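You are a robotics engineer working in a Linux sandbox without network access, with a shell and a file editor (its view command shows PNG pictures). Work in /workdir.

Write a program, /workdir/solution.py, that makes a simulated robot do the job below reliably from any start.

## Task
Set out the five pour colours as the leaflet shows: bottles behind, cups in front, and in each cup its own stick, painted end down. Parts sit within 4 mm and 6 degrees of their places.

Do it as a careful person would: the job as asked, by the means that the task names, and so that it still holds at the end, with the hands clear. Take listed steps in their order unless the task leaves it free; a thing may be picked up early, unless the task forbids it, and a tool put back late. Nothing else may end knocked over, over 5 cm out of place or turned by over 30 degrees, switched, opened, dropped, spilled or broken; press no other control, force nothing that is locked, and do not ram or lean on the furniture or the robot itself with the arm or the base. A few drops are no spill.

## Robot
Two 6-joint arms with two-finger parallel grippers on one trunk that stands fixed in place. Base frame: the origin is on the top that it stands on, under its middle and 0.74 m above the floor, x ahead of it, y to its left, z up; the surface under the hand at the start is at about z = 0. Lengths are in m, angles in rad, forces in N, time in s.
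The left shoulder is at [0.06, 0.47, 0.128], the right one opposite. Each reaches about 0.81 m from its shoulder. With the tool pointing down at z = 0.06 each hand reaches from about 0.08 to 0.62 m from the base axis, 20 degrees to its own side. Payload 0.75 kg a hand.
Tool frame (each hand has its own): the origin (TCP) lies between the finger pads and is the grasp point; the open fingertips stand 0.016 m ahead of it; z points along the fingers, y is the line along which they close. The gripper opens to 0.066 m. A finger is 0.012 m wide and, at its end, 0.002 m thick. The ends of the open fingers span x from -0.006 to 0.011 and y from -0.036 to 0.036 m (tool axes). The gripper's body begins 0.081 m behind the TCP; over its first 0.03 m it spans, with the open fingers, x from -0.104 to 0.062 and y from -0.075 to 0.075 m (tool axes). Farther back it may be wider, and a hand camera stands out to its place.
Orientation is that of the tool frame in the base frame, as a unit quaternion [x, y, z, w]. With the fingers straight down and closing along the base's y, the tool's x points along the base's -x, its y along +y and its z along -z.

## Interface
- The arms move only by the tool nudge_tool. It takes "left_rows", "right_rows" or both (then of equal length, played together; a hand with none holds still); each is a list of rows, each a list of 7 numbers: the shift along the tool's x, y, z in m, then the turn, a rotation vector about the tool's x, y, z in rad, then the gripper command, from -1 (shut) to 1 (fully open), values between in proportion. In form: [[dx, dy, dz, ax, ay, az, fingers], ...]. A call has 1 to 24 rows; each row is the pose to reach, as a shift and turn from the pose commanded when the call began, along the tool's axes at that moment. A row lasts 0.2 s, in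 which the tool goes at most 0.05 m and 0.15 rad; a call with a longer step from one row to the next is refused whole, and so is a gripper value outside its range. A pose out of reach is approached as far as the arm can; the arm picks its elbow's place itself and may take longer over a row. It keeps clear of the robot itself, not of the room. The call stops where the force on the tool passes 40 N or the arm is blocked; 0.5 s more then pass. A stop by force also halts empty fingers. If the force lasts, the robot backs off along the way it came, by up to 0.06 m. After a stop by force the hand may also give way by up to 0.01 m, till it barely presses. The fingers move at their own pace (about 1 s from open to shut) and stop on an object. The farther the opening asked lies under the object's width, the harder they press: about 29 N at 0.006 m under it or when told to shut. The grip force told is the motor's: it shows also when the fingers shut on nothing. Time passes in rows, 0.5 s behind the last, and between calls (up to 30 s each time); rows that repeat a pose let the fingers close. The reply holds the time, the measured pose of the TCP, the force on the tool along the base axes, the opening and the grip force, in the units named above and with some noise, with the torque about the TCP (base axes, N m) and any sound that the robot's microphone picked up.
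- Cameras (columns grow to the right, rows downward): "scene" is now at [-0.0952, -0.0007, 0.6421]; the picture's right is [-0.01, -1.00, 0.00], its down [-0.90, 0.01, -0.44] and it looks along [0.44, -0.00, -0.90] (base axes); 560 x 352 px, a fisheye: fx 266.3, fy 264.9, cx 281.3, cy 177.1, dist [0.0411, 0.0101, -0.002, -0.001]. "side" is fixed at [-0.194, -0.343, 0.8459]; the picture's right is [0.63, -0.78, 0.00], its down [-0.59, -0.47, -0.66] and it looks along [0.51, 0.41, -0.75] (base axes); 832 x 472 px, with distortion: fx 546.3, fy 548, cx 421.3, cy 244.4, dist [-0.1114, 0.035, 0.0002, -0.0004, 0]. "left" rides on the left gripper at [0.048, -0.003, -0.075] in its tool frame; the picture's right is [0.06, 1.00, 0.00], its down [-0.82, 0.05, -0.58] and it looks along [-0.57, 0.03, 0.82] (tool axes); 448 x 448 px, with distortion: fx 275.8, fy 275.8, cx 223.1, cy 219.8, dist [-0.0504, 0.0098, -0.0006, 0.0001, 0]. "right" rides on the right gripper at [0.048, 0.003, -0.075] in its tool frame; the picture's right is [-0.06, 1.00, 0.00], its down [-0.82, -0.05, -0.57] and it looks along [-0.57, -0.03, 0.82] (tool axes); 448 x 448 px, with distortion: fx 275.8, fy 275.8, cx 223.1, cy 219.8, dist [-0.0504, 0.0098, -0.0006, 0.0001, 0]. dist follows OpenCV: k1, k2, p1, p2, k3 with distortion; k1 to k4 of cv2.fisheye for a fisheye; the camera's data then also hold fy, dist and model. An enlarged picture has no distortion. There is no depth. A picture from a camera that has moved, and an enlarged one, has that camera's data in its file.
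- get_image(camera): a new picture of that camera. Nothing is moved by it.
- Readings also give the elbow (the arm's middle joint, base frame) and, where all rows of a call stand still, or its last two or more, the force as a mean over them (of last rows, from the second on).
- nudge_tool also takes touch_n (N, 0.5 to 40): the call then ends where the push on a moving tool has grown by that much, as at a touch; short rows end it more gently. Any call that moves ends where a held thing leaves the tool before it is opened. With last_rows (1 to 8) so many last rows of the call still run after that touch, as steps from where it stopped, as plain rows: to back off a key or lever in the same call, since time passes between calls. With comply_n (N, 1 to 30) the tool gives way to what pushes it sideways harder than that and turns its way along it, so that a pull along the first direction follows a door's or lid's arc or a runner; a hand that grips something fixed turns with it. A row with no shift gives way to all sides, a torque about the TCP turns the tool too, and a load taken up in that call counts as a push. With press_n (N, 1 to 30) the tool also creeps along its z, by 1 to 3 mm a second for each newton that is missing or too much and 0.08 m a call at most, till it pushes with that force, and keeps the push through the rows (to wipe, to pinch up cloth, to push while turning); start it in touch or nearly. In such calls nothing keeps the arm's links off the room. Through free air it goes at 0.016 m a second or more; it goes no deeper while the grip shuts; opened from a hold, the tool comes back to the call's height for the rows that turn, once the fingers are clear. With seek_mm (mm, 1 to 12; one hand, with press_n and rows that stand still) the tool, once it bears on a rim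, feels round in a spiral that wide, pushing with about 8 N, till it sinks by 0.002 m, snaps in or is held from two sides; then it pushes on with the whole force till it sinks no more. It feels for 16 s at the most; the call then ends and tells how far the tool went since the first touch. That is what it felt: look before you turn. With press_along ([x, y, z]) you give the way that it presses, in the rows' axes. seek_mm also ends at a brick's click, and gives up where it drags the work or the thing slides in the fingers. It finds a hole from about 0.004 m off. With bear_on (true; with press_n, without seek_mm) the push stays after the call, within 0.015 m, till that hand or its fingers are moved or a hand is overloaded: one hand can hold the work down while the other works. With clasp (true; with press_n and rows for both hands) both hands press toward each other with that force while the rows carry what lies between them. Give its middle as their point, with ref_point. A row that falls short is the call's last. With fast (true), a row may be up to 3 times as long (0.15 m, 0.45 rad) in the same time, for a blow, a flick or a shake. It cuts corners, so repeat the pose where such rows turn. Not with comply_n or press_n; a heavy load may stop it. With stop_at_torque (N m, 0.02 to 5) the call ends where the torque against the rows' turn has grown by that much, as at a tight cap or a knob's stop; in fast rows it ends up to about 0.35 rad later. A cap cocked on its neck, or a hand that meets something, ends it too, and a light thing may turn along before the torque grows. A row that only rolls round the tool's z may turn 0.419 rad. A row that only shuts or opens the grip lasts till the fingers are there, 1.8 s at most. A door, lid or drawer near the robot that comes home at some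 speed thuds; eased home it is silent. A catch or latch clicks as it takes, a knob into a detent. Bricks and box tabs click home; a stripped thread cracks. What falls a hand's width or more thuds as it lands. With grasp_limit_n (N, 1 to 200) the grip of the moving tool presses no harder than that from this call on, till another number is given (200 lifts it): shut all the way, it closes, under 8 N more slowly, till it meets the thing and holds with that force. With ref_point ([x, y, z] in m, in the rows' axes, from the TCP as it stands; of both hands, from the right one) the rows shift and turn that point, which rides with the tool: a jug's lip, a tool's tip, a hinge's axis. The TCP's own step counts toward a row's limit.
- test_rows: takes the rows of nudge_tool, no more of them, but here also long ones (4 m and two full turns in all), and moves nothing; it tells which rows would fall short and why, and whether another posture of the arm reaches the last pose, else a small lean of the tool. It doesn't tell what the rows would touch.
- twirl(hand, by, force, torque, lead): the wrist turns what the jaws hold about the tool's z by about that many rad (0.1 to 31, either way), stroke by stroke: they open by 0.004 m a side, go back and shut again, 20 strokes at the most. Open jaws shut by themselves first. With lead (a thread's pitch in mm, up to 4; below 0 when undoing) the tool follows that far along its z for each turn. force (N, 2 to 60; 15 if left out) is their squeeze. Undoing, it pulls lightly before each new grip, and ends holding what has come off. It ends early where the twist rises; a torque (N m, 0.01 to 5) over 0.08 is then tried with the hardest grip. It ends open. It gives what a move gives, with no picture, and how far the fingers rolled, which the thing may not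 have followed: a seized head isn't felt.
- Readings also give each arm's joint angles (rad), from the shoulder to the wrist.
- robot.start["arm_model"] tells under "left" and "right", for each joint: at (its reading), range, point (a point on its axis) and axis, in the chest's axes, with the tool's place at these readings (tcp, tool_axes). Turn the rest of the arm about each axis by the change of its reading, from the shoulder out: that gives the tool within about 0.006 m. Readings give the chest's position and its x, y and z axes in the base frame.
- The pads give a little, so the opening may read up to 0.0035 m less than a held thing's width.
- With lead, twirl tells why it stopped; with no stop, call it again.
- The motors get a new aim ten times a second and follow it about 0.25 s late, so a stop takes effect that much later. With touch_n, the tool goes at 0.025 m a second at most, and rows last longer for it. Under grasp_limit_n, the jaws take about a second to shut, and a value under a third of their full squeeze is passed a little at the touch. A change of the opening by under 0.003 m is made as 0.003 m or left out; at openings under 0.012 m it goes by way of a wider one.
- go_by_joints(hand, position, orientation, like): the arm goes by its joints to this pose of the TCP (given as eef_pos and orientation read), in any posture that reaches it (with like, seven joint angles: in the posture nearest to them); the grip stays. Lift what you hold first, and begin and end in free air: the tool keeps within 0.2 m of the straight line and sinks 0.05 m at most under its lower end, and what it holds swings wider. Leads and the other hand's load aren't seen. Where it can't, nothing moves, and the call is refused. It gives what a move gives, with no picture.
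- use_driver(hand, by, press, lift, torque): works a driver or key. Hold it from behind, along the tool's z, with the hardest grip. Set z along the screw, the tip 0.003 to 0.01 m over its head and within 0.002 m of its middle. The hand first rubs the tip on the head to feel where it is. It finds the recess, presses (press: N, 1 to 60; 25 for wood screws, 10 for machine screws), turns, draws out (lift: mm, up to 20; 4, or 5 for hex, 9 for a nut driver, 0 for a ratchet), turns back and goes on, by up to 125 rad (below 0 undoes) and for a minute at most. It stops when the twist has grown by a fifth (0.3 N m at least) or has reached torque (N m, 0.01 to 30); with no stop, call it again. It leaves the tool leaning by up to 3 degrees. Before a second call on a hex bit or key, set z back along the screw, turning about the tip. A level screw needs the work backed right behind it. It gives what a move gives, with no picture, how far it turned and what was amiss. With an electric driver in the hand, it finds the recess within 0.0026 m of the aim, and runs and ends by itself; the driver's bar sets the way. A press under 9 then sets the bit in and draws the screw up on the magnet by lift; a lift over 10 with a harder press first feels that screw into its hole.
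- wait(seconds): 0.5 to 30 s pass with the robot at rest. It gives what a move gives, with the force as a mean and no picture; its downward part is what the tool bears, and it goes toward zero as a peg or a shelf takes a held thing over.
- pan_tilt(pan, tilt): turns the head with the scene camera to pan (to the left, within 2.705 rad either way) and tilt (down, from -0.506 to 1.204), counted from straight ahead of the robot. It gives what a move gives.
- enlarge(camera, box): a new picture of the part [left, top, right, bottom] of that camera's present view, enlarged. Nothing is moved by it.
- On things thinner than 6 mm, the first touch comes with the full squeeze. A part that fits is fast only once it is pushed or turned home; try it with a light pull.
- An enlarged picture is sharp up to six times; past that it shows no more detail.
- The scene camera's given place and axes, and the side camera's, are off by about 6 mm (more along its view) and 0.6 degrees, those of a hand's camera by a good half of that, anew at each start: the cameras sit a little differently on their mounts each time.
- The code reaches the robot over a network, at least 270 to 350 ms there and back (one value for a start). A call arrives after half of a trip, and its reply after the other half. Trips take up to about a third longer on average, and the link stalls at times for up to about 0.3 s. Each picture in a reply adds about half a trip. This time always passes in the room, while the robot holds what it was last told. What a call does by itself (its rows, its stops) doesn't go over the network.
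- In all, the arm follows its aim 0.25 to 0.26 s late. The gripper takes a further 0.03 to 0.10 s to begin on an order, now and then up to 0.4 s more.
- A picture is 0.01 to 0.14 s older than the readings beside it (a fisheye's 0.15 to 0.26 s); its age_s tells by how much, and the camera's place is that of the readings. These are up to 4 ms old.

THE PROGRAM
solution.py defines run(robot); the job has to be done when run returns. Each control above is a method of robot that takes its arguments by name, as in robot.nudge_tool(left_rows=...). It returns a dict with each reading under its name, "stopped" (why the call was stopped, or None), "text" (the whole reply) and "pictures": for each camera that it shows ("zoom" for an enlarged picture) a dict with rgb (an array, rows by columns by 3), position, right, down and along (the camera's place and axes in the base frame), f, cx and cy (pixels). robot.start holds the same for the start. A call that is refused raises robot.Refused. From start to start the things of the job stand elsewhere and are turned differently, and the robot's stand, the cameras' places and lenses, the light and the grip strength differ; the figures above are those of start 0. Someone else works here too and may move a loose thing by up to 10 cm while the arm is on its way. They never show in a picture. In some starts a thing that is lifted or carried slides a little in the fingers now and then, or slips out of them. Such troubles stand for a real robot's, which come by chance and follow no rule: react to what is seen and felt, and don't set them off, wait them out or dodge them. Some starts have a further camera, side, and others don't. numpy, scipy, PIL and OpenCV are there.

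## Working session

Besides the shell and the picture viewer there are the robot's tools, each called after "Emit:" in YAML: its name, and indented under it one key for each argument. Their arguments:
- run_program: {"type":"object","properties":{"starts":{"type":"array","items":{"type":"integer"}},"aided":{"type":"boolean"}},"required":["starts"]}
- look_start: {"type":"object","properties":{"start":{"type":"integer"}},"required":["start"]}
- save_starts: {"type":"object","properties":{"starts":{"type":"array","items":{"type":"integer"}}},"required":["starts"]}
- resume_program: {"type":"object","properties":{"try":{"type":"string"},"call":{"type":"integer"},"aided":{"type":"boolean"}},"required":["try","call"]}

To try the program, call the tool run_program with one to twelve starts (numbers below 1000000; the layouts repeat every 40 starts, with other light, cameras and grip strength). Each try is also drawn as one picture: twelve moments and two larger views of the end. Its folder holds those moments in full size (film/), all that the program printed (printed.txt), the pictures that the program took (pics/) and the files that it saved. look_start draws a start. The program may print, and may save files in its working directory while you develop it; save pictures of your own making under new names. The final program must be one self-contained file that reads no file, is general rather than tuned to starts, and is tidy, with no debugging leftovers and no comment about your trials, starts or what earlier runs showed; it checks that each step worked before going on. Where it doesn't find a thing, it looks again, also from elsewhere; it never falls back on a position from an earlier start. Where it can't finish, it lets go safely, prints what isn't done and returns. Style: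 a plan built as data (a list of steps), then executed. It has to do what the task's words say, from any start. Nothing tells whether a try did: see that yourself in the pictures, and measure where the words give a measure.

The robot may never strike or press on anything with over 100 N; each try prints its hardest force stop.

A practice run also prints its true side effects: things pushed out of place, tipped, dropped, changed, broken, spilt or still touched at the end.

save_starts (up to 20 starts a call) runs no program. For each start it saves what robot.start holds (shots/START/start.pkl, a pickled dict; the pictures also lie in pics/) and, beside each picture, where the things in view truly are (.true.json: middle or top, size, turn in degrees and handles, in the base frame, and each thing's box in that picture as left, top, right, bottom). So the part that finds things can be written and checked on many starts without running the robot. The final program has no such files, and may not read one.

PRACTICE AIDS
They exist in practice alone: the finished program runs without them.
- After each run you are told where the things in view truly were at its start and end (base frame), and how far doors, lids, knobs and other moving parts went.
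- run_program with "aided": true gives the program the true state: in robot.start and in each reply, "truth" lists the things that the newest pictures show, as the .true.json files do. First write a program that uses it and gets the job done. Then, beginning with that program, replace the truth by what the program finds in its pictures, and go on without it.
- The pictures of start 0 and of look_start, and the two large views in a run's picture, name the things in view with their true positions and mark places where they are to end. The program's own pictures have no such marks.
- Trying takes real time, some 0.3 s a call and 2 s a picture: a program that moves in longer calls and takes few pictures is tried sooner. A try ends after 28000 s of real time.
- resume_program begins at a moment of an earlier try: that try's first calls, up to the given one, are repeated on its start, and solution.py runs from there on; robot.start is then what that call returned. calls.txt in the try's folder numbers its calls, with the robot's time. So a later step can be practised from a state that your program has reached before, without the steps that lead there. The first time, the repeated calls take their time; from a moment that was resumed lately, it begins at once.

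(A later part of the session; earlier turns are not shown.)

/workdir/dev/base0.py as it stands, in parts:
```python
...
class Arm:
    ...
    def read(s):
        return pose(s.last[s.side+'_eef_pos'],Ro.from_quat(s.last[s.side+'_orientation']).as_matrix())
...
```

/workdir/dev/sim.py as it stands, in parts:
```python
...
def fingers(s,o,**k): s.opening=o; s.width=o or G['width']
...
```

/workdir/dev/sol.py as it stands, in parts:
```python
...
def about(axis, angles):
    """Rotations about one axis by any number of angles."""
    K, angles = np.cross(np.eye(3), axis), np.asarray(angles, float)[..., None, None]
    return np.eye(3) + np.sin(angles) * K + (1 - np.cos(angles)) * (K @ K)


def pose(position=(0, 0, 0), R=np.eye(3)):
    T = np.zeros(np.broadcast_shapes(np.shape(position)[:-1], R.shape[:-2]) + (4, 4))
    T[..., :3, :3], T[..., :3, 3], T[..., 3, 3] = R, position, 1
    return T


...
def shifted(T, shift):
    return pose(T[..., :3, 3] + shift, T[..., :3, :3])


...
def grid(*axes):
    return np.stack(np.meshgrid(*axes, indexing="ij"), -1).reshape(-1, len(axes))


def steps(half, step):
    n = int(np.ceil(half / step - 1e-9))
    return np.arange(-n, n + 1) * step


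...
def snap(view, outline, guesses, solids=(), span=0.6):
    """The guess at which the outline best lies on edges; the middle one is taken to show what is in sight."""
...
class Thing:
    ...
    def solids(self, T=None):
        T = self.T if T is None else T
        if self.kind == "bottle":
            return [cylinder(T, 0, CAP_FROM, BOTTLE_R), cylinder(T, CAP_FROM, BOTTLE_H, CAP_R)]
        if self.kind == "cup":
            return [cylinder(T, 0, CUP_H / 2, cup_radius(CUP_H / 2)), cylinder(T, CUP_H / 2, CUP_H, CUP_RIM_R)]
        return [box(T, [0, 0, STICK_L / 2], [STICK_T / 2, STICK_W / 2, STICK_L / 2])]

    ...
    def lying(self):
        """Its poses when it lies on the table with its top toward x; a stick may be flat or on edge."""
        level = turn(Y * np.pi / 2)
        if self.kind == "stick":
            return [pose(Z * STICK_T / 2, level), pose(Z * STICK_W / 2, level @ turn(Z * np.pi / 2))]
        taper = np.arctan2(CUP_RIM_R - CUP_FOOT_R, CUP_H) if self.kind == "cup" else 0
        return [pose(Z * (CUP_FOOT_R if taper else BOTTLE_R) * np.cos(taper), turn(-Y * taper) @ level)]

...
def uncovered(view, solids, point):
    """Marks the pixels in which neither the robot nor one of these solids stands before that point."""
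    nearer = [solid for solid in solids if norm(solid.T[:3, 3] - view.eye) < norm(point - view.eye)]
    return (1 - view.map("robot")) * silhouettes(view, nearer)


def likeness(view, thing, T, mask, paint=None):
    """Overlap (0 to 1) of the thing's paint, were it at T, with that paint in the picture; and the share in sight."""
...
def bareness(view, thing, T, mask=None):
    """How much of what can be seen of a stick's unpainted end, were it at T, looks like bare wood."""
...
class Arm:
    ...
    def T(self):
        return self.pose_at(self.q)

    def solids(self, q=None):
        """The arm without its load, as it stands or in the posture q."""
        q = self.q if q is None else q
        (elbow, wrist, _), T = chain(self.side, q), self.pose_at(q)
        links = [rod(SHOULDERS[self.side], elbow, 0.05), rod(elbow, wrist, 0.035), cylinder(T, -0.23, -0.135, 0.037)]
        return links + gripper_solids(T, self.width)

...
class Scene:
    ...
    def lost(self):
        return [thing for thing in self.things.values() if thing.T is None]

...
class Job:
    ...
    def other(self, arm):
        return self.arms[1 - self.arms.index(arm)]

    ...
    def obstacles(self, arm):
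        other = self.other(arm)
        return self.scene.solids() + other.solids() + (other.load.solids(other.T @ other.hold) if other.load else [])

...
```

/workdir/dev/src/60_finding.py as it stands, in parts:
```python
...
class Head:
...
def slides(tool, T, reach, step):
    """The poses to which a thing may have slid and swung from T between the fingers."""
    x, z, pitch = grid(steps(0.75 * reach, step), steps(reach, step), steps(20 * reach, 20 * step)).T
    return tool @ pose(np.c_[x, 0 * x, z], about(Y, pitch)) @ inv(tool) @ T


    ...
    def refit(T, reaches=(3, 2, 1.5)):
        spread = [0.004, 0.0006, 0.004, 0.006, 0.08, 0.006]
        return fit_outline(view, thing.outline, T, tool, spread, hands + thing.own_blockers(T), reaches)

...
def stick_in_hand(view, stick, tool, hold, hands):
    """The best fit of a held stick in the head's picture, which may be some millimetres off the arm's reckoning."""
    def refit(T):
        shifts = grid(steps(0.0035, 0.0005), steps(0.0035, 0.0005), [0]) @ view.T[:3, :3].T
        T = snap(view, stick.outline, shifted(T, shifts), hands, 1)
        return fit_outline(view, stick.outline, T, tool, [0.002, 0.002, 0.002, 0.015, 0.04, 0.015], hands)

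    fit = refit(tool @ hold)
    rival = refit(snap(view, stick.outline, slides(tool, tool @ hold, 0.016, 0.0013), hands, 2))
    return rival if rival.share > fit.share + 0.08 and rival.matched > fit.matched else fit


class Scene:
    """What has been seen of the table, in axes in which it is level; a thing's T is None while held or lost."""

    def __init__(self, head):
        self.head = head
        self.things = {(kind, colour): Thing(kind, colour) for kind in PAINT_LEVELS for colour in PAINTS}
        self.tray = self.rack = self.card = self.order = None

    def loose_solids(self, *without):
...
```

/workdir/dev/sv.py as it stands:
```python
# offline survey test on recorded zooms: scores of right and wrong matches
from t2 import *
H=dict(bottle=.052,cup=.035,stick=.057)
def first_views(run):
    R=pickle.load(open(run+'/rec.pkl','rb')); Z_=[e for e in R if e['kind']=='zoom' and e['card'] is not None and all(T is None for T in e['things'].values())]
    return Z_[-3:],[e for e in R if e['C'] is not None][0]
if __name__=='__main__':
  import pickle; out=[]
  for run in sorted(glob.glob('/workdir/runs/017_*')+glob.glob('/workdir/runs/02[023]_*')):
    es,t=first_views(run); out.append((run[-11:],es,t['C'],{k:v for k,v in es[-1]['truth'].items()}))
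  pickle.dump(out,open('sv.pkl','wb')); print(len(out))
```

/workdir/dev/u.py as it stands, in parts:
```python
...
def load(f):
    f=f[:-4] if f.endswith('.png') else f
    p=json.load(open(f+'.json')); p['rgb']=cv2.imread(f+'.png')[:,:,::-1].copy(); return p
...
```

```bash
cd /workdir/dev; cat build.py dbg.py chaos.py sim.py; cat hs2.py
```

```text
import glob,sys,os
D='/workdir/dev/'
def source(upto='99'):
    return '\n\n'.join(open(f).read().rstrip('\n')+'\n' for f in sorted(glob.glob(D+'src/*.py')) if os.path.basename(f)[:2]<=upto)
if __name__=='__main__':
    s=source(); open(D+'sol.py','w').write(s)
    if len(sys.argv)>1 and sys.argv[1]=='final': open('/workdir/solution.py','w').write(s)
    elif len(sys.argv)>1: open('/workdir/solution.py','w').write(s+'\n\n'+''.join(open(D+a+'.py').read()+'\n' for a in sys.argv[1:]))
# ---- development recorder
import pickle, time, traceback, os, sys
np.set_printoptions(precision=1, suppress=True, linewidth=200)
LOG = open('log.txt', 'w'); REC = []; DEV = dict(calls=0, pic=0, truth={}, job=None, clock=0, t0=time.time())
def say(*a):
    print('%d/%.0fs' % (DEV['calls'], DEV['clock']), *a, file=LOG, flush=True)
class Spy:
    def __init__(s, r):
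        s.r = r; s.start = dict(r.start); s.Refused = r.Refused
        if r.start.get('clock', 0) > 1:
            s.start = dict(r.wait(seconds=0.5)); s.start['pictures'] = {c: r.get_image(camera=c)['pictures'][c] for c in ('left', 'right')}
        s.take(s.start)
    def take(s, reply):
        DEV['clock'] = reply.get('clock', DEV['clock'])
        t = reply.get('truth')
        if t is not None:
            t = t['things'] if isinstance(t, dict) and 'things' in t else t
            for x in t:
                n = x['name']; c = [c for c in PAINTS if c in n.split()]; k = [k for k in ('bottle', 'cup', 'stick') if k in n]
                DEV['truth'][(k[0], c[0]) if c else n] = dict(x, call=DEV['calls'])
            DEV.setdefault('first', dict(DEV['truth']))
    def __getattr__(s, name):
        def call(**k):
            DEV['calls'] += 1
            try: reply = DEV['chaos'](s.r, k) if name == 'nudge_tool' and 'chaos' in DEV else getattr(s.r, name)(**k)
            except s.r.Refused as e:
                say('REFUSED', name, e); raise
            s.take(reply)
            for p in reply.get('pictures', {}).values(): p['call'] = DEV['calls']; DEV['last'] = p
            if reply.get('stopped') or 'out of reach' in reply.get('text', '') or 'sound' in reply.get('text', '').lower() or 'heard' in reply.get('text', '').lower(): say('REPLY', name, 'STOPPED', reply.get('stopped'), [l for l in reply['text'].split('\n') if not l.startswith(('left_', 'right_', 'chest', 'head', 'clock'))][:6].__repr__()[:500])
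            DEV['reply'] = reply
            return reply
        return call
def to_mine():
    f = DEV.get('first', {}).get(('stick', 'teal'))
    if f is None or DEV['job'].scene.tray is None: return None
    return DEV['job'].scene.tray @ inv(pose([0.2965, 0.15 + round((f['centre'][1] - 0.037) / 0.05) * 0.05, 0]))
def versus(thing, T):
    t = DEV['truth'].get((thing.kind, thing.colour)); C = to_mine()
    if t is None or C is None or T is None: return ''
    h = dict(bottle=.052, cup=.035, stick=.057)[thing.kind]
    return 'err %s tilt %.1f/%s%s' % ((apply(T, Z * h) - apply(C, t['centre'])) * 1e3, np.degrees(lean_of(T)), t['tilt'], '' if t['call'] == DEV['calls'] else ' (old %d)' % t['call'])
_vinit = View.__init__
def vinit(s, picture, *a, **k):
    _vinit(s, picture, *a, **k); s.picture = picture
View.__init__ = vinit
_fit = fit_outline
def fit_outline(view, outline, T, frame, spread, solids=(), reaches=(3, 2, 1.5)):
    f = _fit(view, outline, T, frame, spread, solids, reaches)
    who = getattr(outline, '__self__', None); name = outline.__name__ if who is None else who.kind + '_' + who.colour
    im = cv2.resize(np.asarray(view.picture['rgb'])[:, :, ::-1], None, fx=2, fy=2, interpolation=cv2.INTER_CUBIC).copy()
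    for TT, col in ((T, (0, 0, 255)), (f.T, (0, 255, 0))):
        for u in project_outline(view, outline, TT, solids)[1]: cv2.circle(im, (int(u[0] * 2 + 1), int(u[1] * 2 + 1)), 1, col, -1)
    os.makedirs('fits', exist_ok=True); cv2.imwrite('fits/%03d_%s.jpg' % (view.picture.get('call', 0), name), im, [1, 85])
    say('   fit', name, f.matched, '%.2f' % f.share, 'moved', offset(T, f.T) * 1e3, versus(who, f.T) if who else '')
    return f
def keep(kind, view, **k):
    REC.append(dict(kind=kind, picture=view.picture, T=view.T.copy(), white=view.white, truth={a: dict(b) for a, b in DEV['truth'].items()}, C=to_mine(), tray=DEV['job'].scene.tray,
                    things={a: b.T for a, b in DEV['job'].scene.things.items()}, rack=DEV['job'].scene.rack, card=DEV['job'].scene.card, **k))
def wrap_method(cls, name, before=None, after=None):
    f = getattr(cls, name, None)
    if f is None: return
    def g(s, *a, **k):
        if before: before(s, *a, **k)
        r = f(s, *a, **k)
        if after: after(r, s, *a, **k)
        return r
    setattr(cls, name, g)
def force(a): return np.array(DEV['reply'].get(a.side + '_ft_force', [0, 0, 0]))
wrap_method(Arm, 'glide', after=lambda r, s, *T, **k: say('      glide', s.side[0], offset(s.T, T[-1]) * 1e3, 'F', force(s), 'w %.1f' % (s.width * 1e3)))
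wrap_method(Arm, 'settle', after=lambda r, s, T, *a, **k: say('      settle', s.side[0], offset(s.T, T) * 1e3, 'F', force(s), 'w %.1f' % (s.width * 1e3)))
wrap_method(Scene, 'measure_in_cup', after=lambda r, s, t, c=None: (r is not None or c is None) and say('   INCUP', t, c, None if r is None else (r[:3, 3] - (c or s.things['cup', t.colour]).T[:3, 3]) * 1e3, versus(t, r), DEV['truth'].get(('stick', t.colour), {}).get('yaw')))
wrap_method(Arm, 'set_fingers', after=lambda r, s, *a, **k: say('   fingers', s.side, '%.1f' % (s.width * 1e3), DEV['reply'].get(s.side + '_grip_force'), force(s)))
def _lb(s, view, *a): DEV['before'] = s.T; keep('learn', view, side=s.side, q=s.q, mount=s.mount, tool=s.T)
wrap_method(Arm, 'learn', _lb, lambda r, s, *a: say('   learn', s.side, r, offset(DEV['before'], s.T) * 1e3, (s.faults * 1e3).round().astype(int).tolist()))
def _look(r, s):
    keep('look', r, side=s.side, q=s.q, mount=s.mount, tool=s.T, load=s.load and (s.load.kind, s.load.colour), hold=s.hold, width=s.width, reading=s.reading)
wrap_method(Arm, 'look', after=_look)
wrap_method(Head, 'zoom', after=lambda r, s, *a: keep('zoom', r, arms=[dict(T=x.T, q=x.q, load=x.load and (x.load.kind, x.load.colour), hold=x.hold, width=x.width) for x in DEV['job'].arms]))
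wrap_method(Job, '__init__', before=lambda s, r: DEV.update(job=s))
wrap_method(Job, 'travel', after=lambda r, s, arm, T, *a: say('   travel', arm.side, arm.T[:3, 3] * 1e3, 'miss', offset(arm.T, T) * 1e3))
wrap_method(Job, 'carry_out', lambda s, st: s.is_done(st) or say('STEP', st, 'real %.0f' % (time.time() - DEV['t0'])))
wrap_method(Job, 'pick', lambda s, t, c: say(' PICK', c.arm.side, t, 'tilt %.0f cost %.1f' % (np.degrees(np.arctan2(-c.grasp[2, 0], -c.grasp[2, 2])), c.cost), t.T[:3, 3] * 1e3, versus(t, t.T)))
wrap_method(Job, 'place', lambda s, arm, g, *a: say(' PLACE', arm.side, arm.load, g.T[:3, 3] * 1e3))
for _n in ('make_room', 'put_aside', 'secure'): wrap_method(Job, _n, lambda s, a, _n=_n: say(' ' + _n.upper(), getattr(a, 'load', a)))
wrap_method(Job, 'hand_over', lambda s, arm, *a: say(' HANDOVER', arm.side))
def _hb(s, arm, *a): DEV['hold'] = arm.hold
wrap_method(Job, 'look_at_load', _hb, lambda r, s, arm, *a: say('   hold', r, offset(DEV['hold'], arm.hold) * 1e3))
wrap_method(Scene, 'survey', after=lambda r, s: [say(s.order, s.tray[:3, 3] * 1e3)] + [say('  ', t, versus(t, t.T) if t.T is not None else None) for t in s.things.values()])
wrap_method(Scene, 'review', after=lambda r, s, *a: r and say('  REVIEW', [(str(t), versus(t, t.T)) for t in r]))
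wrap_method(Job, 'locate', before=lambda s: DEV.update(lost=s.scene.lost()), after=lambda r, s: say('  LOCATE', [(str(t), None if t.T is None else (t.T[:3, 3] * 1e3, versus(t, t.T))) for t in DEV['lost']]))
wrap_method(Job, 'recover', after=lambda r, s: say('  RECOVERED', [str(a.load) for a in s.arms]))
_tinit = Trouble.__init__
def tinit(s, *a):
    _tinit(s, *a); say('TROUBLE', *a)
Trouble.__init__ = tinit
_run = run
def _shut(s, arm):
    for i in range(2):
        arm.set_fingers(0, grasp_limit_n=20); arm.set_fingers(FULL_OPEN if i else 0.026)
if os.path.exists('/workdir/dev/shut.txt'): wrap_method(Job, 'calibrate', _shut)
def run(robot):
    try: _run(Spy(robot))
    except Exception:
        say(traceback.format_exc()); print(traceback.format_exc()[-500:])
    say('END real %.0f' % (time.time() - DEV['t0'])); print('calls', DEV['calls'], 'real %.0f' % (time.time() - DEV['t0']))
    pickle.dump(REC, open('rec.pkl', 'wb'))
# ---- state snapshots for resume_program: /workdir/dev/resume.txt names a state file
def _dump(s, st):
    d = dict(arms=[{k: ([tuple(x) for x in v] if k == 'sightings' else v) for k, v in vars(a).items() if k not in ('robot', 'load', 'how')} for a in s.arms],
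             scene={k: v for k, v in vars(s.scene).items() if k not in ('head', 'things')}, things={k: t.T for k, t in s.scene.things.items()},
             mount=s.head.mount, first=DEV.get('first'), truth=DEV['truth'], calls=DEV['calls'])
    os.makedirs('states', exist_ok=True); pickle.dump(d, open('states/%03d_%s_%s.pkl' % (DEV['calls'], st.kind, st.colour), 'wb'))
wrap_method(Job, 'carry_out', _dump)
_prepare = Job.prepare
def prepare(s):
    f = '/workdir/dev/resume.txt'
    if DEV['clock'] < 1 or not os.path.exists(f): return _prepare(s)
    d = pickle.load(open(open(f).read().strip(), 'rb'))
    for a, x in zip(s.arms, d['arms']): vars(a).update(x, anchored=False, mishaps=[]); a.note(s.robot.start); a.sightings = [Sighting(*y) for y in a.sightings]
    vars(s.scene).update(d['scene']); s.head.mount = d['mount']; DEV['calls'] = d['calls']
    if d['first']: DEV['first'] = d['first']; DEV['truth'] = d['truth']
    for k, T in d['things'].items(): s.scene.things[k].T = T
    s.head.look()
    return True
Job.prepare = prepare
# ---- induced drops, for testing the recovery only; /workdir/dev/chaos.txt lists the kinds
def _chaos_setup(s, r):
    seed = int(abs(sum(r.start['left_eef_pos'])) * 1e4) + int(abs(sum(r.start['right_eef_pos'])) * 1e4)
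    rng = np.random.default_rng(seed); kinds = open('/workdir/dev/chaos.txt').read().split()
    doomed = {(k, list(PAINTS)[rng.integers(5)]): rng.uniform(2, 10) for k in kinds}; since = {}
    say('DOOMED', doomed)
    def chaos(robot, k):
        side = 'left' if 'left_rows' in k else 'right'; arm = [a for a in s.arms if a.side == side][0]
        key = arm.load and (arm.load.kind, arm.load.colour)
        if key in doomed and arm.opening == 0:
            since.setdefault(key, DEV['clock']); rows = k[side + '_rows']; n = int((since[key] + doomed[key] - DEV['clock']) / 0.2)
            if n < len(rows):
                del doomed[key]; rows = rows[:max(n, 1)]; last = rows[-1][:6] + [min(2 * (arm.width + 0.008) / 0.066 - 1, 1)]
                robot.nudge_tool(**{side + '_rows': rows + [last] * 2})
                reply = dict(robot.nudge_tool(**{side + '_rows': [[0] * 6 + [-1]]})); reply['stopped'] = 'the held thing left the tool (induced)'
                say('CHAOS', key, 'at', np.array(reply[side + '_eef_pos']) * 1e3)
                return reply
        return robot.nudge_tool(**k)
    DEV['chaos'] = chaos
wrap_method(Job, '__init__', after=lambda _, s, r: _chaos_setup(s, r))
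# kinematic dry run of the whole job on the saved layouts: sim.py first last [seed]
from off import *
import collections,traceback
rng=np.random.default_rng(0); ST=collections.Counter(); G={}
def follow(s,path):
    path=np.array(path); job=G['job']; s.width=s.opening or s.width
    if G.get('check',1):
        sol_=[x for x in job.obstacles(s,G.get('skip'))]
        gap=s.clearance(path,hand_spheres(max(s.opening,s.width)),sol_).min()
        if gap<-0.002 and 'D' in os.environ: print(s.clearance(path,hand_spheres(max(s.opening,s.width)),sol_)*1e3, s.opening,s.width)
        if gap<-0.002: G['log'].append('GAP %.0f %s %s'%(gap*1e3,G['what'],'/'.join(f.name for f in traceback.extract_stack()[-4:-1])))
    G['way']+=norm(np.diff(np.r_[[s.q],path],axis=0)*JOINT_LEVERS).sum()
    if s.load: G['top']=max(G['top'],apply(s.pose_at(path)@s.hold,[[0,0,0]])[:,0,2].max())
    s.q=path[-1]+rng.normal(size=6)*.001
Arm.follow=follow; Arm.look=lambda s:None; Arm.learn=lambda s,*a:True
def fingers(s,o,**k): s.opening=o; s.width=o or G['width']
Arm.set_fingers=fingers
_take=Job.take
def take(s,arm,thing,T,c):
    G['width']=c.how.width; G['skip']=thing; _take(s,arm,thing,T,c); G['skip']=None
Job.take=take
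Job.look_at_load=lambda s,a,v=None:True
Scene.review=lambda s,h:[]; Scene.measure=lambda s,v,t,T,r:T
Scene.measure_in_cup=lambda s,t:pose(s.things['cup',t.colour].T[:3,3])@leaning_stick()
def recover(s):
    for a in s.arms: a.mishaps.append(a.q)
Job.recover=recover
def locate(s):
    for t in s.lost(): t.T=G['T0'][t.kind,t.colour]
Job.locate=locate
_route=sol.route
def route(*a):
    t=time.time()
    try: r=_route(*a); ST['stops%d'%len(r)]+=1; return r
    finally: G['rt'].append(time.time()-t)
sol.route=route
_t=Trouble.__init__
def ti(s,*a): _t(s,*a); G['log'].append('T:'+a[0]+' @'+G['what'])
Trouble.__init__=ti
sol.print=lambda *a:None
for n in('hand_over','put_aside'):
    def w(n=n,f=getattr(Job,n)):
        def g(s,*a): G['log'].append(n[:4]+':'+G['what']); return f(s,*a)
        return g
    setattr(Job,n,w())
_pick=Job.pick
def pick(s,t,c): G['picks'].append('%s%s%d(%.1f)'%(c.arm.side[0],t.kind[0],tilt(c.grasp),c.cost)); _pick(s,t,c)
Job.pick=pick
_place=Job.place
def place(s,a,g,grasp): G['picks'].append('>%s%.1f'%('_' if lean_of(g.T)>.8 else '^' if g.T[2,3]<.008 else '',s.leaving(a,g).cost)); _place(s,a,g,grasp)
Job.place=place
def make(i,seed=0):
    global rng
    rng=np.random.default_rng(i*100+seed)
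    sc,arms,shift=world(i); job=Job.__new__(Job); job.scene,job.arms,job.sought=sc,arms,[]; job.robot=type("R",(),dict(Refused=KeyError))
    job.head=sc.head=type('H',(),dict(zoom=lambda *a:None))()
    for a in arms:
        T=a.T; a.faults=rng.normal(size=18)*FAULT_SPREAD*np.r_[[.5]*9,[.9]*3,[.5]*6]; a.q=a.joints_for(T)
    G.update(job=job,log=[],rt=[],way=0,top=0,picks=[],what='',T0={k:t.T for k,t in sc.things.items()},skip=None); return job,shift
if __name__=='__main__':
  for i in range(int(sys.argv[1]),int(sys.argv[2])):
    job,shift=make(i,int(sys.argv[3]) if len(sys.argv)>3 else 0); t0=time.time(); plan=[s for s in make_plan(job.scene) if job.scene.things[s[:2]].T is not None and (s.kind!='stick' or job.scene.things['cup',s.colour].T is not None)]
    job.sought=job.lost(); Job.locate=lambda s:[setattr(t,'T',G['T0'][t.kind,t.colour]) for t in s.lost()]
    for st in plan: G['what']=st.colour[:3]+st.kind[0]; job.carry_out(st)
    print(i,'%.2f'%shift,'undone',[s.colour+s.kind for s in plan if not job.is_done(s)],'t %.0f route %.0f max %.1f way %.1f top %.2f'%(time.time()-t0,sum(G['rt']),max(G['rt']),G['way'],G['top']),' '.join(G['picks']) if 'V' in os.environ else len(G['picks']),G['log'],flush=True)
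  print(ST)
# stick in hand: estimate against truth. hs2.py runs...
from shape import *
from off import FakeRobot
job=Job.__new__(Job); arms=[Arm(FakeRobot(0),s) for s in ('left','right')]; job.arms=arms
_f=sol.fit_outline; F=[]
def f(*a,**k):
    r=_f(*a,**k); F.append(r); return r
sol.fit_outline=f
import os; rng=np.random.default_rng(0); out=[]; last={}
for e in records(sys.argv[1:]):
    if e['kind']!='zoom' or e['dir'].endswith('017_start20'): continue
    hold=[i for i,a in enumerate(e['arms']) if a['load'] and a['load'][0]=='stick']
    if not hold: continue
    v=View(e['picture'],e['T'],e['white'])
    for a,d in zip(arms,e['arms']):
        a.q=d['q']; a.width=d['width']; a.load=Thing(*d['load']) if d['load'] else None; a.hold=d['hold']
        a.faults=np.r_[np.zeros(12),offset(np.eye(4),inv(chain(a.side,a.q)[2])@d['T'])]
    a=arms[hold[-1] if len(hold)==1 else 0]; key=(e['dir'],a.side,a.load.colour); t=e['truth']['stick',a.load.colour]
    if t['call']!=e['picture']['call'] or t['centre'][2]<.07: continue
    a.hold=last.get(key,a.hold); h0=a.hold
    y=e['C'][1,3]; sh=round((e['tray'][1,3]-.15)/.05)*.05; C=e['tray']@inv(pose([.2965,.15+sh,0]))
    job.head=type('H',(),dict(zoom=lambda *x:v))()
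    if 'P' in os.environ:
        job.look_at_load(a); last[key]=h0=a.hold; a.hold=twist(rng.uniform(-1,1,6)*[.002,0,.002,0,.1,0])@h0@pose(Z*rng.uniform(.004,.014))
    F.clear(); ok=job.look_at_load(a); T=a.T@a.hold
    if 'P' not in os.environ: last[key]=a.hold
    err=(apply(T,Z*.057)-apply(C,t['centre']))@T[:3,:3]*1e3; e0=(apply(a.T@h0,Z*.057)-apply(C,t['centre']))@T[:3,:3]*1e3
    b=max(F,key=lambda f:f.share)
    im=crop(dots(bgr(v,1.3),project_outline(v,a.load.outline,T,[])[1],1.3),v.px(apply(T,Z*.06))*1.3,150)
    out.append((norm(err),'%s %d %s %s ok=%s %s before %s after %s'%(e['dir'][-7:],e['picture']['call'],a.side[0],a.load.colour[:3],ok,['%d/%d'%(f.matched,f.visible) for f in F],e0,err),im,ok))
out=[o for o in out if o[3] is not None or 'P' not in os.environ]; print(len(out),np.percentile([o[0] for o in out],[50,75,90,97]),'none',sum(o[3] is None for o in out),'false',sum(o[3] is False for o in out))
out.sort(key=lambda o:-o[0])
for o in out[:7]: print(o[1])
mont([o[2] for o in out[:12]],6,'/workdir/dev/m.png')
```

```bash
cd /workdir/dev; cat off.py sim2.py shape.py sv3.py u.py; cat lg.sh rh3.py
```

```text
# offline world from truth
from u import *
import sol,os
class FakeRobot:
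    def __init__(s,i): s.start=pickle.load(open(f'/workdir/shots/{i}/start.pkl','rb'))
def world(i):
    th=truth(i); sc=Scene(None); shift=th['stick','teal'][1]-0.037
    sc.tray=pose([0.2955,0.15+shift,0]); sc.rack=pose([0.455,-0.043+shift,0]); sc.order=list(PAINTS)
    for f in glob.glob(f'/workdir/shots/{i}/pics/*.true.json'):
        for t in json.load(open(f))['things']:
            if 'leaflet' in t['name']: sc.card=pose(np.array(t['centre'])*[1,1,0],about(Z,np.radians(t['yaw']+90)))@pose(-X*0.0965)
    if sc.card is None: sc.card=pose([0.545,0.15+shift,0])
    for k,t in sc.things.items(): t.T=pose(th[k]*[1,1,0]+Z*RACK_FLOOR*(k[0]=='stick')) if k in th else None
    r=FakeRobot(i); arms=[Arm(r,s) for s in('left','right')]
    for a in arms: a.q=a.joints_for(pose([0.25,0.52*np.sign(SHOULDERS[a.side][1]),0.28],DOWN))
    return sc,arms,shift
def goal_of(sc,kind,col):
    if kind=='stick': return Goal(sc.tray@pose(socket_centre('cup',col)+[0,-0.012,0.004],about(X,-STICK_LEAN)@about(Z,np.pi/2)),np.array([0,0.012,0.08]))
    return Goal(sc.tray@pose(socket_centre(kind,col)),Z*(RINGS[kind].top-BOARD_TOP+0.008))
def tilt(g): return round(np.degrees(np.arctan2(-g[2,0],-g[2,2])))
if __name__=='__main__':
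  for i in map(int,sys.argv[1:]):
    sc,arms,shift=world(i); print('layout',i,round(shift,2),[len(viewpoints(a,sc.tray,sc.solids(),5)) for a in arms]); t0=time.time()
    for kind,cols in(('bottle',(2,3,1,4,0)),('cup',(4,3,2,1,0)),('stick',(1,2,0,4,3))):
        o=[]
        for c in cols:
            t=sc.things[kind,sc.order[c]]; g=goal_of(sc,kind,c); S=sc.solids(t)
            if t.T is None: continue
            if 'S' in os.environ and kind!='stick': t.T=g.T; continue
            ch=transfer(arms,t,STANDING[kind],t.T,g,S); s='%s %s %s %.1f'%(t.colour[:3],ch.arm.side[0] if ch.cost<9e9 else '-',tilt(ch.grasp) if ch.cost<9e9 else '',ch.cost)
            if ch.cost>1.5:
                if kind=='stick':
                    a=transfer(arms[1:],t,GIVING,t.T,None,S)
                    if a.cost<9e9:
                        m,P=meeting(a.arm,inv(a.grasp),arms[0],g,S); s+=' H(%d %.1f %s %.1f %s)'%(tilt(a.grasp),a.cost,tilt(m.grasp) if P is not None else '',m.cost,None if P is None else (P[:3,3]*100).round().astype(int).tolist())
                    else: s+=' H none'
                else:
                    R=[]
                    for sp in free_spots(t,g,S)[:2]:
                        a=transfer(arms,t,STANDING[kind],t.T,sp,S); b=transfer(arms,t,STANDING[kind],sp.T,g,S); R.append((a.cost+b.cost,a,b,sp))
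                    c_,a,b,sp=min(R,key=lambda r:r[0]); s+=' R(%s)'%('none' if c_>9e9 else '%s%d %s%d %.1f %s'%(a.arm.side[0],tilt(a.grasp),b.arm.side[0],tilt(b.grasp),c_,(sp.T[:2,3]*100).round().astype(int).tolist()))
            o.append(s); t.T=g.T
        print('  ',' | '.join(o))
    print('   t',round(time.time()-t0,1))
# lying things: sim2.py kind first last
from sim import *
import sim
def pinch(s,d,q): s.q=s.joints_for(shifted(s.T,d*.005)); s.set_fingers(0)
Arm.pinch=pinch
kind=sys.argv[1]; n=ok=0
for i in range(int(sys.argv[2]),int(sys.argv[3])):
    job,shift=make(i%40,i); r=np.random.default_rng(i); t0=time.time(); sc=job.scene
    plan=[s for s in make_plan(sc) if sc.things[s[:2]].T is not None and (s.kind!='stick' or sc.things['cup',s.colour].T is not None)]
    c=[s for s in plan if s.kind==kind]; st=c[r.integers(len(c))]
    for s in plan[:plan.index(st)]: sc.things[s[:2]].T=job.goal_of(s).T
    t=sc.things[st[:2]]; g=job.goal_of(st).T; sp=t.spheres()
    for _ in range(999):
        u=r.random()**2; p=(t.T[:3,3]*(1-u)+g[:3,3]*u+r.normal(size=3)*.05)*[1,1,0]; yaw=r.random()*6.283
        T=pose(p,about(Z,yaw))@shifted(t.lying(),-.05*X)
        if (distance(apply(T,sp[:,:3]),sc.solids(t)[1:]+plinth('left')+plinth('right'))-sp[:,3]).min()>0.002: break
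    gap=(distance(apply(T,sp[:,:3]),sc.solids(t)[1:])-sp[:,3]).min()
    t.T=T; G['T0'][st[:2]]=T; job.sought=job.lost(); sol.SETBACKS=2; G['what']=''; job.carry_out(st)
    if not job.is_done(st):
        G['picks'].append('LATER'); G['log']=[]; t.T=T
        for s in plan[plan.index(st)+1:]:
            if s.kind!='stick' or s.colour!=st.colour or kind=='bottle': sc.things[s[:2]].T=job.goal_of(s).T
        job.carry_out(st)
    n+=1; ok+=job.is_done(st)
    print(i,st.column,'at %.2f %.2f yaw %.0f gap %.0f'%(*p[:2],np.degrees(yaw),gap*1e3),'OK' if job.is_done(st) else 'FAIL','t %.0f'%(time.time()-t0),' '.join(G['picks']),[x[:40] for x in G['log']][:3],flush=True)
print(ok,n)
# calibrate shape constants on recorded pictures with truth:  shape.py kind run...
from u import *
import sol
HALF=dict(bottle=.052,cup=.035,stick=.057)
def records(runs):
    for r in runs:
        for d in sorted(glob.glob(f'/workdir/runs/{r}*')):
            for e in pickle.load(open(d+'/rec.pkl','rb')): e['dir']=d; yield e
def cases(kind,runs,minscale=1200):
    for e in records(runs):
        if e['kind']=='learn' or e['C'] is None or e['picture']['call']<60 and e['kind']=='look': continue
        v=View(e['picture'],e['T'],e['white'])
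        for k,t in e['truth'].items():
            if k[0]==kind and t['call']==e['picture']['call'] and t['tilt']==0 and round(t['centre'][2]-HALF[kind],3) in(0,0.012):
                T=pose(apply(e['C'],t['centre'])-Z*HALF[kind]); th=Thing(*k)
                if v.scale(T[:3,3]+Z*.05)>minscale and v.holds(v.px(apply(T,[[0,0,0],[0,0,.08]])),15).all():
                    S=tray_solids(e['tray'])+[s for kk,TT in e['things'].items() if kk!=k and TT is not None for s in Thing(*kk).solids(TT)]
                    if e['kind']=='look': S+=finger_solids(e['tool'],e['width'])
                    yield dict(v=v,th=th,T=T,S=S,name=e['dir'][-10:]+'/%d'%e['picture']['call'])
if __name__=='__main__':
    kind=sys.argv[1]; C=list(cases(kind,sys.argv[2:],900 if kind=='cup' else 1200)); print(len(C))
    names=dict(bottle='BOTTLE_R BOTTLE_HEEL SHOULDER LABEL_FROM LABEL_TO CAP_R CAP_FROM BOTTLE_H',cup='CUP_RIM_R CUP_BEAD CUP_H')[kind].split()
    def score():
        s=0
        for c in C:
            p,uv,n,nm=project_outline(c['v'],c['th'].outline,c['F'],c['S']+c['th'].own_blockers(c['F']))
            if len(p): s+=np.clip(fall(c['v'],nm,uv[:,None],n),0,.15).mean()
        return s
    for it in range(4):
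        for c in C:
            T=snap(c['v'],c['th'].outline,shifted(c['T'],grid(steps(.004,.0005),steps(.004,.0005),[0])),c['S'])
            f=fit_outline(c['v'],c['th'].outline,T,T,[.003,.003,.0002,.002,.002,.002],c['S']+c['th'].own_blockers(T)); c['F']=f.T; c['share']=f.share
        C=[c for c in C if c['share']>0.2]
        print(len(C),'share',np.percentile([c['share'] for c in C],[10,50,90]).round(2).tolist(),'xy',np.std([offset(c['T'],c['F'])[:2] for c in C],0)*1e3,{n:round(getattr(sol,n)*1e3,2) for n in names})
        for n in names:
            x=getattr(sol,n); ds=np.array([0,-.15,.15,-.4,.4,-1,1])*1e-3*(1 if n.endswith('_R') else 2); sc=[]
            for d in ds: setattr(sol,n,x+d); sc.append(score())
            setattr(sol,n,x+ds[np.argmax(sc)])
    ims=[]
    for c in sorted(C,key=lambda c:-c['v'].scale(c['T'][:3,3]))[:12]:
        sc=2500/c['v'].scale(c['T'][:3,3]+Z*.05)*1.3; im=dots(bgr(c['v'],sc),project_outline(c['v'],c['th'].outline,c['F'],c['S']+c['th'].own_blockers(c['F']))[1],sc); ims.append(crop(im,c['v'].px(apply(c['F'],Z*.05))*sc,180))
    mont(ims,6,f'm_{kind}.png')
from sv import *
D=pickle.load(open('sv.pkl','rb')); errs=[]
for run,es,C,tr in D[int(sys.argv[1])::2]:
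    sc=scene_of(es[0]); t0=time.time(); sc.search([view(e) for e in es],False,(0.5,0.4,0.33)); bad=[]
    for k,t in sc.things.items():
        if k not in tr: continue
        e=None if t.T is None else (apply(t.T,Z*H[k[0]])-apply(C,tr[k]['centre']))*1e3
        if e is None or norm(e)>4.5: bad.append((k,e))
    print(run,'%.1f'%(time.time()-t0),bad) if bad else 0
print(time.time()-t0)
import sys; sys.path.insert(0,'/workdir/dev')
import json,glob,pickle,time,re
from sol import *
from mont import mont
np.set_printoptions(precision=1,suppress=True,linewidth=190)
def load(f):
    f=f[:-4] if f.endswith('.png') else f
    p=json.load(open(f+'.json')); p['rgb']=cv2.imread(f+'.png')[:,:,::-1].copy(); return p
def lv(f): p=load(f); return View(p,camera_pose(p))
def truth(i):
    th={}
    for f in glob.glob(f'/workdir/shots/{i%40}/pics/*.true.json'):
        for t in json.load(open(f))['things']:
            n=t['name']; c=[c for c in PAINTS if c in n.split()]; k=[k for k in('bottle','cup','stick') if k in n]
            th[(k[0],c[0]) if c else n]=np.array(t['centre'])
    return th
def bgr(v,sc=1): return cv2.resize(np.clip(v.rgb[:,:,::-1]*170,0,255).astype(np.uint8),None,fx=sc,fy=sc,interpolation=cv2.INTER_CUBIC)
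def dots(im,uv,sc=1,col=(0,255,0),r=1):
    for u in uv: cv2.circle(im,tuple(int(round(x)) for x in np.clip((u+0.5)*sc-0.5,-9999,9999)),r,col,-1)
    return im
def crop(im,c,h):
    x,y=int(c[0]),int(c[1]); return cv2.copyMakeBorder(im,h,h,h,h,0)[max(y,0):max(y,0)+2*h,max(x,0):max(x,0)+2*h]
#!/bin/bash
# lg.sh RUN pattern [n] : condensed log from the first match on
grep -v "   fit \|learn \|settle " /workdir/runs/$1/log.txt | grep -A${3:-40} -m1 "$2" | cut -c1-${4:-190}
from u import *
rows=[]
for d in sorted(glob.glob('/workdir/runs/%s_*'%sys.argv[1])):
    if d.endswith('017_start20'): continue
    R=pickle.load(open(d+'/rec.pkl','rb'))
    sh=round((R[0]['truth'][('stick','teal')]['centre'][1]-0.037)/.05)*.05
    L=[e for e in R if e['kind']=='look']
    for a,e in zip(L,L[1:]):
        if a['load'] and a['load'][0]!='stick' and not e['load'] and e['side']==a['side']:
            t=e['truth'][a['load']]; k=a['load'][0]; c=(np.array(t['centre'])-[.2965+RINGS[k].x,.15+sh,0])*1e3
            if abs(c[0])<6 and t['tilt']<3:
                o=np.array([c[0],(c[1]+40)%80-40,0]); ty=a['tool'][:3,1]; tx=unit(np.cross(Z,ty)); rows.append((k,a['side'],np.r_[o[:2],o@tx,o@ty]))
for k in('bottle','cup'):
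  for s in('left','right'):
    r=np.array([x[2] for x in rows if x[0]==k and x[1]==s])
    if len(r): print(k,s,len(r),'x y toolx tooly',r.mean(0),r.std(0),abs(r).max(0))
```

```bash
cd /workdir/dev; python3 - <<'E'
import re
s=open('sim.py').read()
s=s.replace("sol_=[x for x in job.obstacles(s,G.get('skip'))]","o=job.other(s); sol_=job.scene.solids(G.get('skip'))+o.solids()+(o.load.solids(o.T@o.hold) if o.load and o.load is not G.get('skip') else [])")
s=s.replace("def fingers(s,o,**k): s.opening=o; s.width=o or G['width']","def fingers(s,o,**k): s.opening=o; s.width=o or G['width']; s.empty=False")
s=s.replace("    for t in s.lost(): t.T=G['T0']","    for t in s.scene.lost(): t.T=G['T0']")
s=s.replace("job.sought=job.lost(); Job.locate=lambda s:[setattr(t,'T',G['T0'][t.kind,t.colour]) for t in s.lost()]","job.sought=job.scene.lost()")
s=s.replace("Scene.measure_in_cup=lambda s,t:","Scene.measure_in_cup=lambda s,t,c=None:")
open('sim.py','w').write(s)
s=open('sim2.py').read()
s=s.replace("shifted(t.lying(),-.05*X)","shifted(t.lying()[-1 if 'E' in os.environ else 0],-.05*X)").replace("job.lost()","job.scene.lost()")
open('sim2.py','w').write(s)
s=open('sv3.py').read()
s=s.replace("False,(0.5,0.4,0.33))","(0.5,0.4,0.33),False)")
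open('sv3.py','w').write(s)
E
python3 build.py; (python3 sim.py 0 6 1 > s1.txt 2>&1 & python3 sim.py 6 12 1 > s2.txt 2>&1; wait); cat s1.txt s2.txt | cut -c1-330
```

```text
0 0.00 undone [] t 34 route 24 max 4.0 way 41.6 top 0.17 34 ['hand:vios', 'hand:gols']
1 0.00 undone [] t 32 route 24 max 6.9 way 39.9 top 0.18 34 ['hand:vios']
2 -0.10 undone [] t 43 route 31 max 7.1 way 42.6 top 0.22 34 ['hand:vios', 'hand:cops']
3 0.00 undone [] t 42 route 32 max 5.5 way 42.7 top 0.17 34 ['hand:vios']
4 0.00 undone [] t 46 route 34 max 7.8 way 43.1 top 0.17 34 ['hand:vios', 'hand:gols']
5 0.00 undone [] t 41 route 30 max 6.5 way 41.4 top 0.17 32 ['hand:vios', 'hand:gols']
Counter({'stops3': 127, 'stops2': 82, 'stops4': 67, 'stops5': 16, 'stops6': 1})
6 -0.05 undone [] t 34 route 22 max 3.1 way 40.8 top 0.18 34 ['hand:vios', 'hand:cops']
7 -0.10 undone [] t 35 route 25 max 6.3 way 42.0 top 0.19 34 ['hand:vios', 'hand:cops']
8 -0.10 undone [] t 40 route 26 max 3.3 way 42.4 top 0.15 34 ['hand:vios', 'hand:cops', 'hand:bers']
9 -0.10 undone [] t 47 route 32 max 4.2 way 43.3 top 0.17 34 ['hand:vios', 'hand:cops', 'hand:bers']
10 0.00 undone [] t 38 route 26 max 4.8 way 42.3 top 0.17 36 ['hand:vios']
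11 -0.10 undone [] t 43 route 29 max 5.3 way 43.4 top 0.17 34 ['hand:vios', 'hand:cops', 'hand:bers']
Counter({'stops3': 120, 'stops2': 82, 'stops4': 76, 'stops5': 23, 'stops7': 2, 'stops6': 1})
```

```bash
cd /workdir/dev; ls /workdir/runs | cut -c1-3 | uniq -c | tail -8; sed -i "s/rng.uniform(-1,1,6)\*\[.002,0,.002,0,.1,0\]/rng.uniform(-1,1,6)*[.002,0,.002,0,float(os.environ['P']),0]/" hs2.py; (python3 hs2.py 022 > s1.txt 2>&1 & P=0.7 python3 hs2.py 022 > s2.txt 2>&1; wait); cut -c1-200 s1.txt s2.txt
```

```text
      2 016
     12 017
      1 018
      1 019
      8 020
      1 021
      8 022
      8 023
162 [1.5 2.6 3.6 5.1] none 10 false 2
start25 442 l gol ok=True ['54/54', '54/54'] before [-0.6 -0.  -2. ] after [ 4.1 -0.5 -5.2]
_start5 414 l gol ok=True ['54/54', '53/54'] before [ 3.1 -2.3 -0.3] after [ 4.4 -1.  -4.7]
start25 448 l gol ok=None ['23/29', '24/27'] before [ 3.9 -0.1 -4.5] after [ 3.9 -0.1 -4.5]
start24 379 l cop ok=True ['48/51', '50/53'] before [-0.9 -0.1  6.7] after [-1.5  0.3  5.8]
start25 451 l gol ok=None ['25/27', '24/25'] before [ 3.6  0.2 -4.3] after [ 3.6  0.2 -4.3]
start24 383 l cop ok=True ['59/60', '60/60'] before [-1.3  1.3  4.9] after [-3.4  1.7  3.3]
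start24 443 l ber ok=True ['48/50', '48/50'] before [-0.6 -0.   3.4] after [-0.4 -0.2  4.7]
152 [ 3.5 14.5 26.4 30.6] none 0 false 54
start29 378 l vio ok=False ['13/57', '22/66'] before [ 0.9 -0.1  0.5] after [ 0.5 33.3 -5.3]
start25 417 l cop ok=False ['2/41', '8/43'] before [0.3 1.  1. ] after [ 0.4 33.2  3.9]
start24 339 l vio ok=False ['12/50', '19/44'] before [-0.6 -2.8  3.4] after [ -0.6 -32.1   3.7]
start24 451 l ber ok=False ['22/56', '24/62'] before [-1.3 -2.4  2.7] after [ -1.5 -30.6   4.4]
start25 442 l gol ok=False ['3/51', '4/42'] before [ 4.1  2.9 -4.3] after [  3.6 -30.5  -1.9]
start26 406 l cop ok=False ['15/41', '17/50'] before [-1.6  0.5 -1.1] after [-1.5 30.3  0.8]
start28 458 l ber ok=False ['18/42', '21/41'] before [-1.   1.2  1.2] after [-1.7 28.9  4.8]
```

```bash
cd /workdir/dev; python3 - <<'E'
f='src/60_finding.py'; s=open(f).read()
old=s[s.index("    fit = refit(tool @ hold)\n    rival = refit(snap(view, stick.outline, slides"):s.index("class Scene:")]
new='''    def slid(T):
        return refit(snap(view, stick.outline, slides(tool, T, 0.016, 0.0013), hands, 2))

    def match(T):
        return likeness(view, stick, T, mask)[0] * bareness(view, stick, T, mask)

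    drop, pitch = grid([-0.008, 0, 0.008], steps(0.9, 0.06)).T
    far, mask = tool @ pose(R=about(Y, pitch)) @ hold @ pose(-np.outer(drop, Z)), uncovered(view, hands, tool[:3, 3])
    fit = refit(tool @ hold)
    for rival in slid(tool @ hold), slid(max(far, key=match)):
        fit = rival if rival.share > fit.share + 0.08 and rival.matched > fit.matched else fit
    return fit


'''
s=s.replace(old,new); open(f,'w').write(s)
E
python3 build.py; (python3 hs2.py 022 > s1.txt 2>&1 & P=0.7 python3 hs2.py 022 > s2.txt 2>&1; wait); cut -c1-200 s1.txt s2.txt
```

```text
162 [1.5 2.6 3.6 5.1] none 10 false 2
start25 442 l gol ok=True ['54/54', '54/54', '54/54'] before [-0.6 -0.  -2. ] after [ 4.1 -0.5 -5.2]
_start5 414 l gol ok=True ['54/54', '53/54', '53/54'] before [ 3.1 -2.3 -0.3] after [ 4.4 -1.  -4.7]
start25 448 l gol ok=None ['23/29', '24/27', '22/27'] before [ 3.9 -0.1 -4.5] after [ 3.9 -0.1 -4.5]
start24 379 l cop ok=True ['48/51', '50/53', '50/53'] before [-0.9 -0.1  6.7] after [-1.5  0.3  5.8]
start25 451 l gol ok=None ['25/27', '24/25', '24/25'] before [ 3.6  0.2 -4.3] after [ 3.6  0.2 -4.3]
start24 383 l cop ok=True ['59/60', '60/60', '60/60'] before [-1.3  1.3  4.9] after [-3.4  1.7  3.3]
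start24 443 l ber ok=True ['48/50', '48/50', '48/50'] before [-0.6 -0.   3.4] after [-0.4 -0.2  4.7]
153 [ 1.8  2.8  4.8 10. ] none 0 false 2
start28 458 l ber ok=False ['18/42', '21/41', '21/46'] before [-1.   1.2  1.2] after [-1.7 28.9  4.8]
start28 359 l vio ok=True ['45/48', '46/51', '46/51'] before [-0.8 -0.1  0.6] after [-4.3  4.2  9.5]
start29 484 l ber ok=True ['40/45', '47/49', '44/48'] before [-0.7  1.4  4.2] after [-2.1  3.8 10.2]
start29 440 r gol ok=True ['41/43', '45/45', '45/45'] before [-0.7  1.6  0.5] after [ 0.5 -1.1 10.8]
start26 414 l cop ok=True ['49/53', '55/55', '55/55'] before [-0.8 -0.4  0.8] after [-3.6  1.7  9.3]
start26 467 l ber ok=True ['39/42', '41/43', '42/44'] before [-0.4  1.   2.2] after [-2.8  4.5  8.4]
_start5 414 l gol ok=True ['11/53', '54/54', '54/54'] before [ 4.4 -1.  -4.7] after [ 6.1 -1.3 -6.6]
```

```bash
cd /workdir/dev; python3 - <<'E'
f='src/60_finding.py'; s=open(f).read()
s=s.replace("        fit = rival if rival.share > fit.share + 0.08 and rival.matched > fit.matched else fit\n","        fit = rival if 2 * rival.matched - rival.visible > 2 * fit.matched - fit.visible + 4 else fit\n")
open(f,'w').write(s)
E
python3 build.py; (python3 hs2.py 022 > s1.txt 2>&1 & P=0.7 python3 hs2.py 022 > s2.txt 2>&1; wait); cut -c1-200 s1.txt s2.txt
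```

```text
162 [1.5 2.6 3.6 5.1] none 11 false 1
start25 442 l gol ok=True ['54/54', '54/54', '54/54'] before [-0.6 -0.  -2. ] after [ 4.1 -0.5 -5.2]
_start5 414 l gol ok=True ['54/54', '53/54', '53/54'] before [ 3.1 -2.3 -0.3] after [ 4.4 -1.  -4.7]
start25 448 l gol ok=None ['23/29', '24/27', '22/27'] before [ 3.9 -0.1 -4.5] after [ 3.9 -0.1 -4.5]
start24 379 l cop ok=True ['48/51', '50/53', '50/53'] before [-0.9 -0.1  6.7] after [-1.5  0.3  5.8]
start25 451 l gol ok=None ['25/27', '24/25', '24/25'] before [ 3.6  0.2 -4.3] after [ 3.6  0.2 -4.3]
start24 383 l cop ok=True ['59/60', '60/60', '60/60'] before [-1.3  1.3  4.9] after [-3.4  1.7  3.3]
start24 443 l ber ok=True ['48/50', '48/50', '48/50'] before [-0.6 -0.   3.4] after [-0.4 -0.2  4.7]
152 [1.7 2.5 4.3 7.4] none 0 false 1
start28 458 l ber ok=False ['18/42', '21/41', '21/46'] before [-1.   1.2  1.2] after [-1.7 28.9  4.8]
start28 359 l vio ok=True ['45/48', '46/51', '46/51'] before [-0.8 -0.1  0.6] after [-4.3  4.2  9.5]
start26 467 l ber ok=True ['39/42', '41/43', '42/44'] before [-0.4  1.   2.2] after [-2.8  4.5  8.4]
_start5 414 l gol ok=True ['11/53', '54/54', '54/54'] before [ 4.4 -1.  -4.7] after [ 6.1 -1.3 -6.6]
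start27 464 l ber ok=True ['47/49', '48/49', '48/49'] before [-0.1 -0.2  2.2] after [-1.8  0.1  7.8]
start19 433 r gol ok=True ['24/50', '45/45', '46/47'] before [-0.3  1.5  0.2] after [0.2 0.3 6.9]
start28 420 r gol ok=True ['19/48', '42/44', '45/48'] before [0.3 1.3 0.5] after [-1.2  5.   2.1]
```

```bash
cd /workdir/dev; grep -n "def stick_in_hand" -A24 src/60_finding.py; ls resume.txt shut.txt 2>&1; cat chaos.txt; cat t2.py
```

```text
134:def stick_in_hand(view, stick, tool, hold, hands):
135-    """The best fit of a held stick in the head's picture, which may be some millimetres off the arm's reckoning."""
136-    def refit(T):
137-        shifts = grid(steps(0.0035, 0.0005), steps(0.0035, 0.0005), [0]) @ view.T[:3, :3].T
138-        T = snap(view, stick.outline, shifted(T, shifts), hands, 1)
139-        return fit_outline(view, stick.outline, T, tool, [0.002, 0.002, 0.002, 0.015, 0.04, 0.015], hands)
140-
141-    def slid(T):
142-        return refit(snap(view, stick.outline, slides(tool, T, 0.016, 0.0013), hands, 2))
143-
144-    def match(T):
145-        return likeness(view, stick, T, mask)[0] * bareness(view, stick, T, mask)
146-
147-    drop, pitch = grid([-0.008, 0, 0.008], steps(0.9, 0.06)).T
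148-    far, mask = tool @ pose(R=about(Y, pitch)) @ hold @ pose(-np.outer(drop, Z)), uncovered(view, hands, tool[:3, 3])
149-    fit = refit(tool @ hold)
150-    for rival in slid(tool @ hold), slid(max(far, key=match)):
151-        fit = rival if 2 * rival.matched - rival.visible > 2 * fit.matched - fit.visible + 4 else fit
152-    return fit
153-
154-
155-class Scene:
156-    """What has been seen of the table, in axes in which it is level; a thing's T is None while held or lost."""
157-
158-    def __init__(self, head):
ls: cannot access 'resume.txt': No such file or directory
ls: cannot access 'shut.txt': No such file or directory
bottle cup stick
from t3 import *
from st import *
def scene_of(e):
    sc=Scene(None); sc.tray,sc.rack,sc.card=e['tray'],e['rack'],e['card']
    for k,T in e['things'].items(): sc.things[k].T=T
    return sc
def view(e): return View(e['picture'],e['T'],e['white'])
if __name__=='__main__':
  R=pickle.load(open('/workdir/runs/023_start34/rec.pkl','rb'))
  for e in [e for e in R if e['kind']=='zoom'][4:7]:
    sc=scene_of(e); print(e['picture']['call'],[(str(m.thing),round(float(m.score),2),m.T[:3,3]*1e3) for m in sc.matches(view(e),'gold',list(sc.things.values()),False)])
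```

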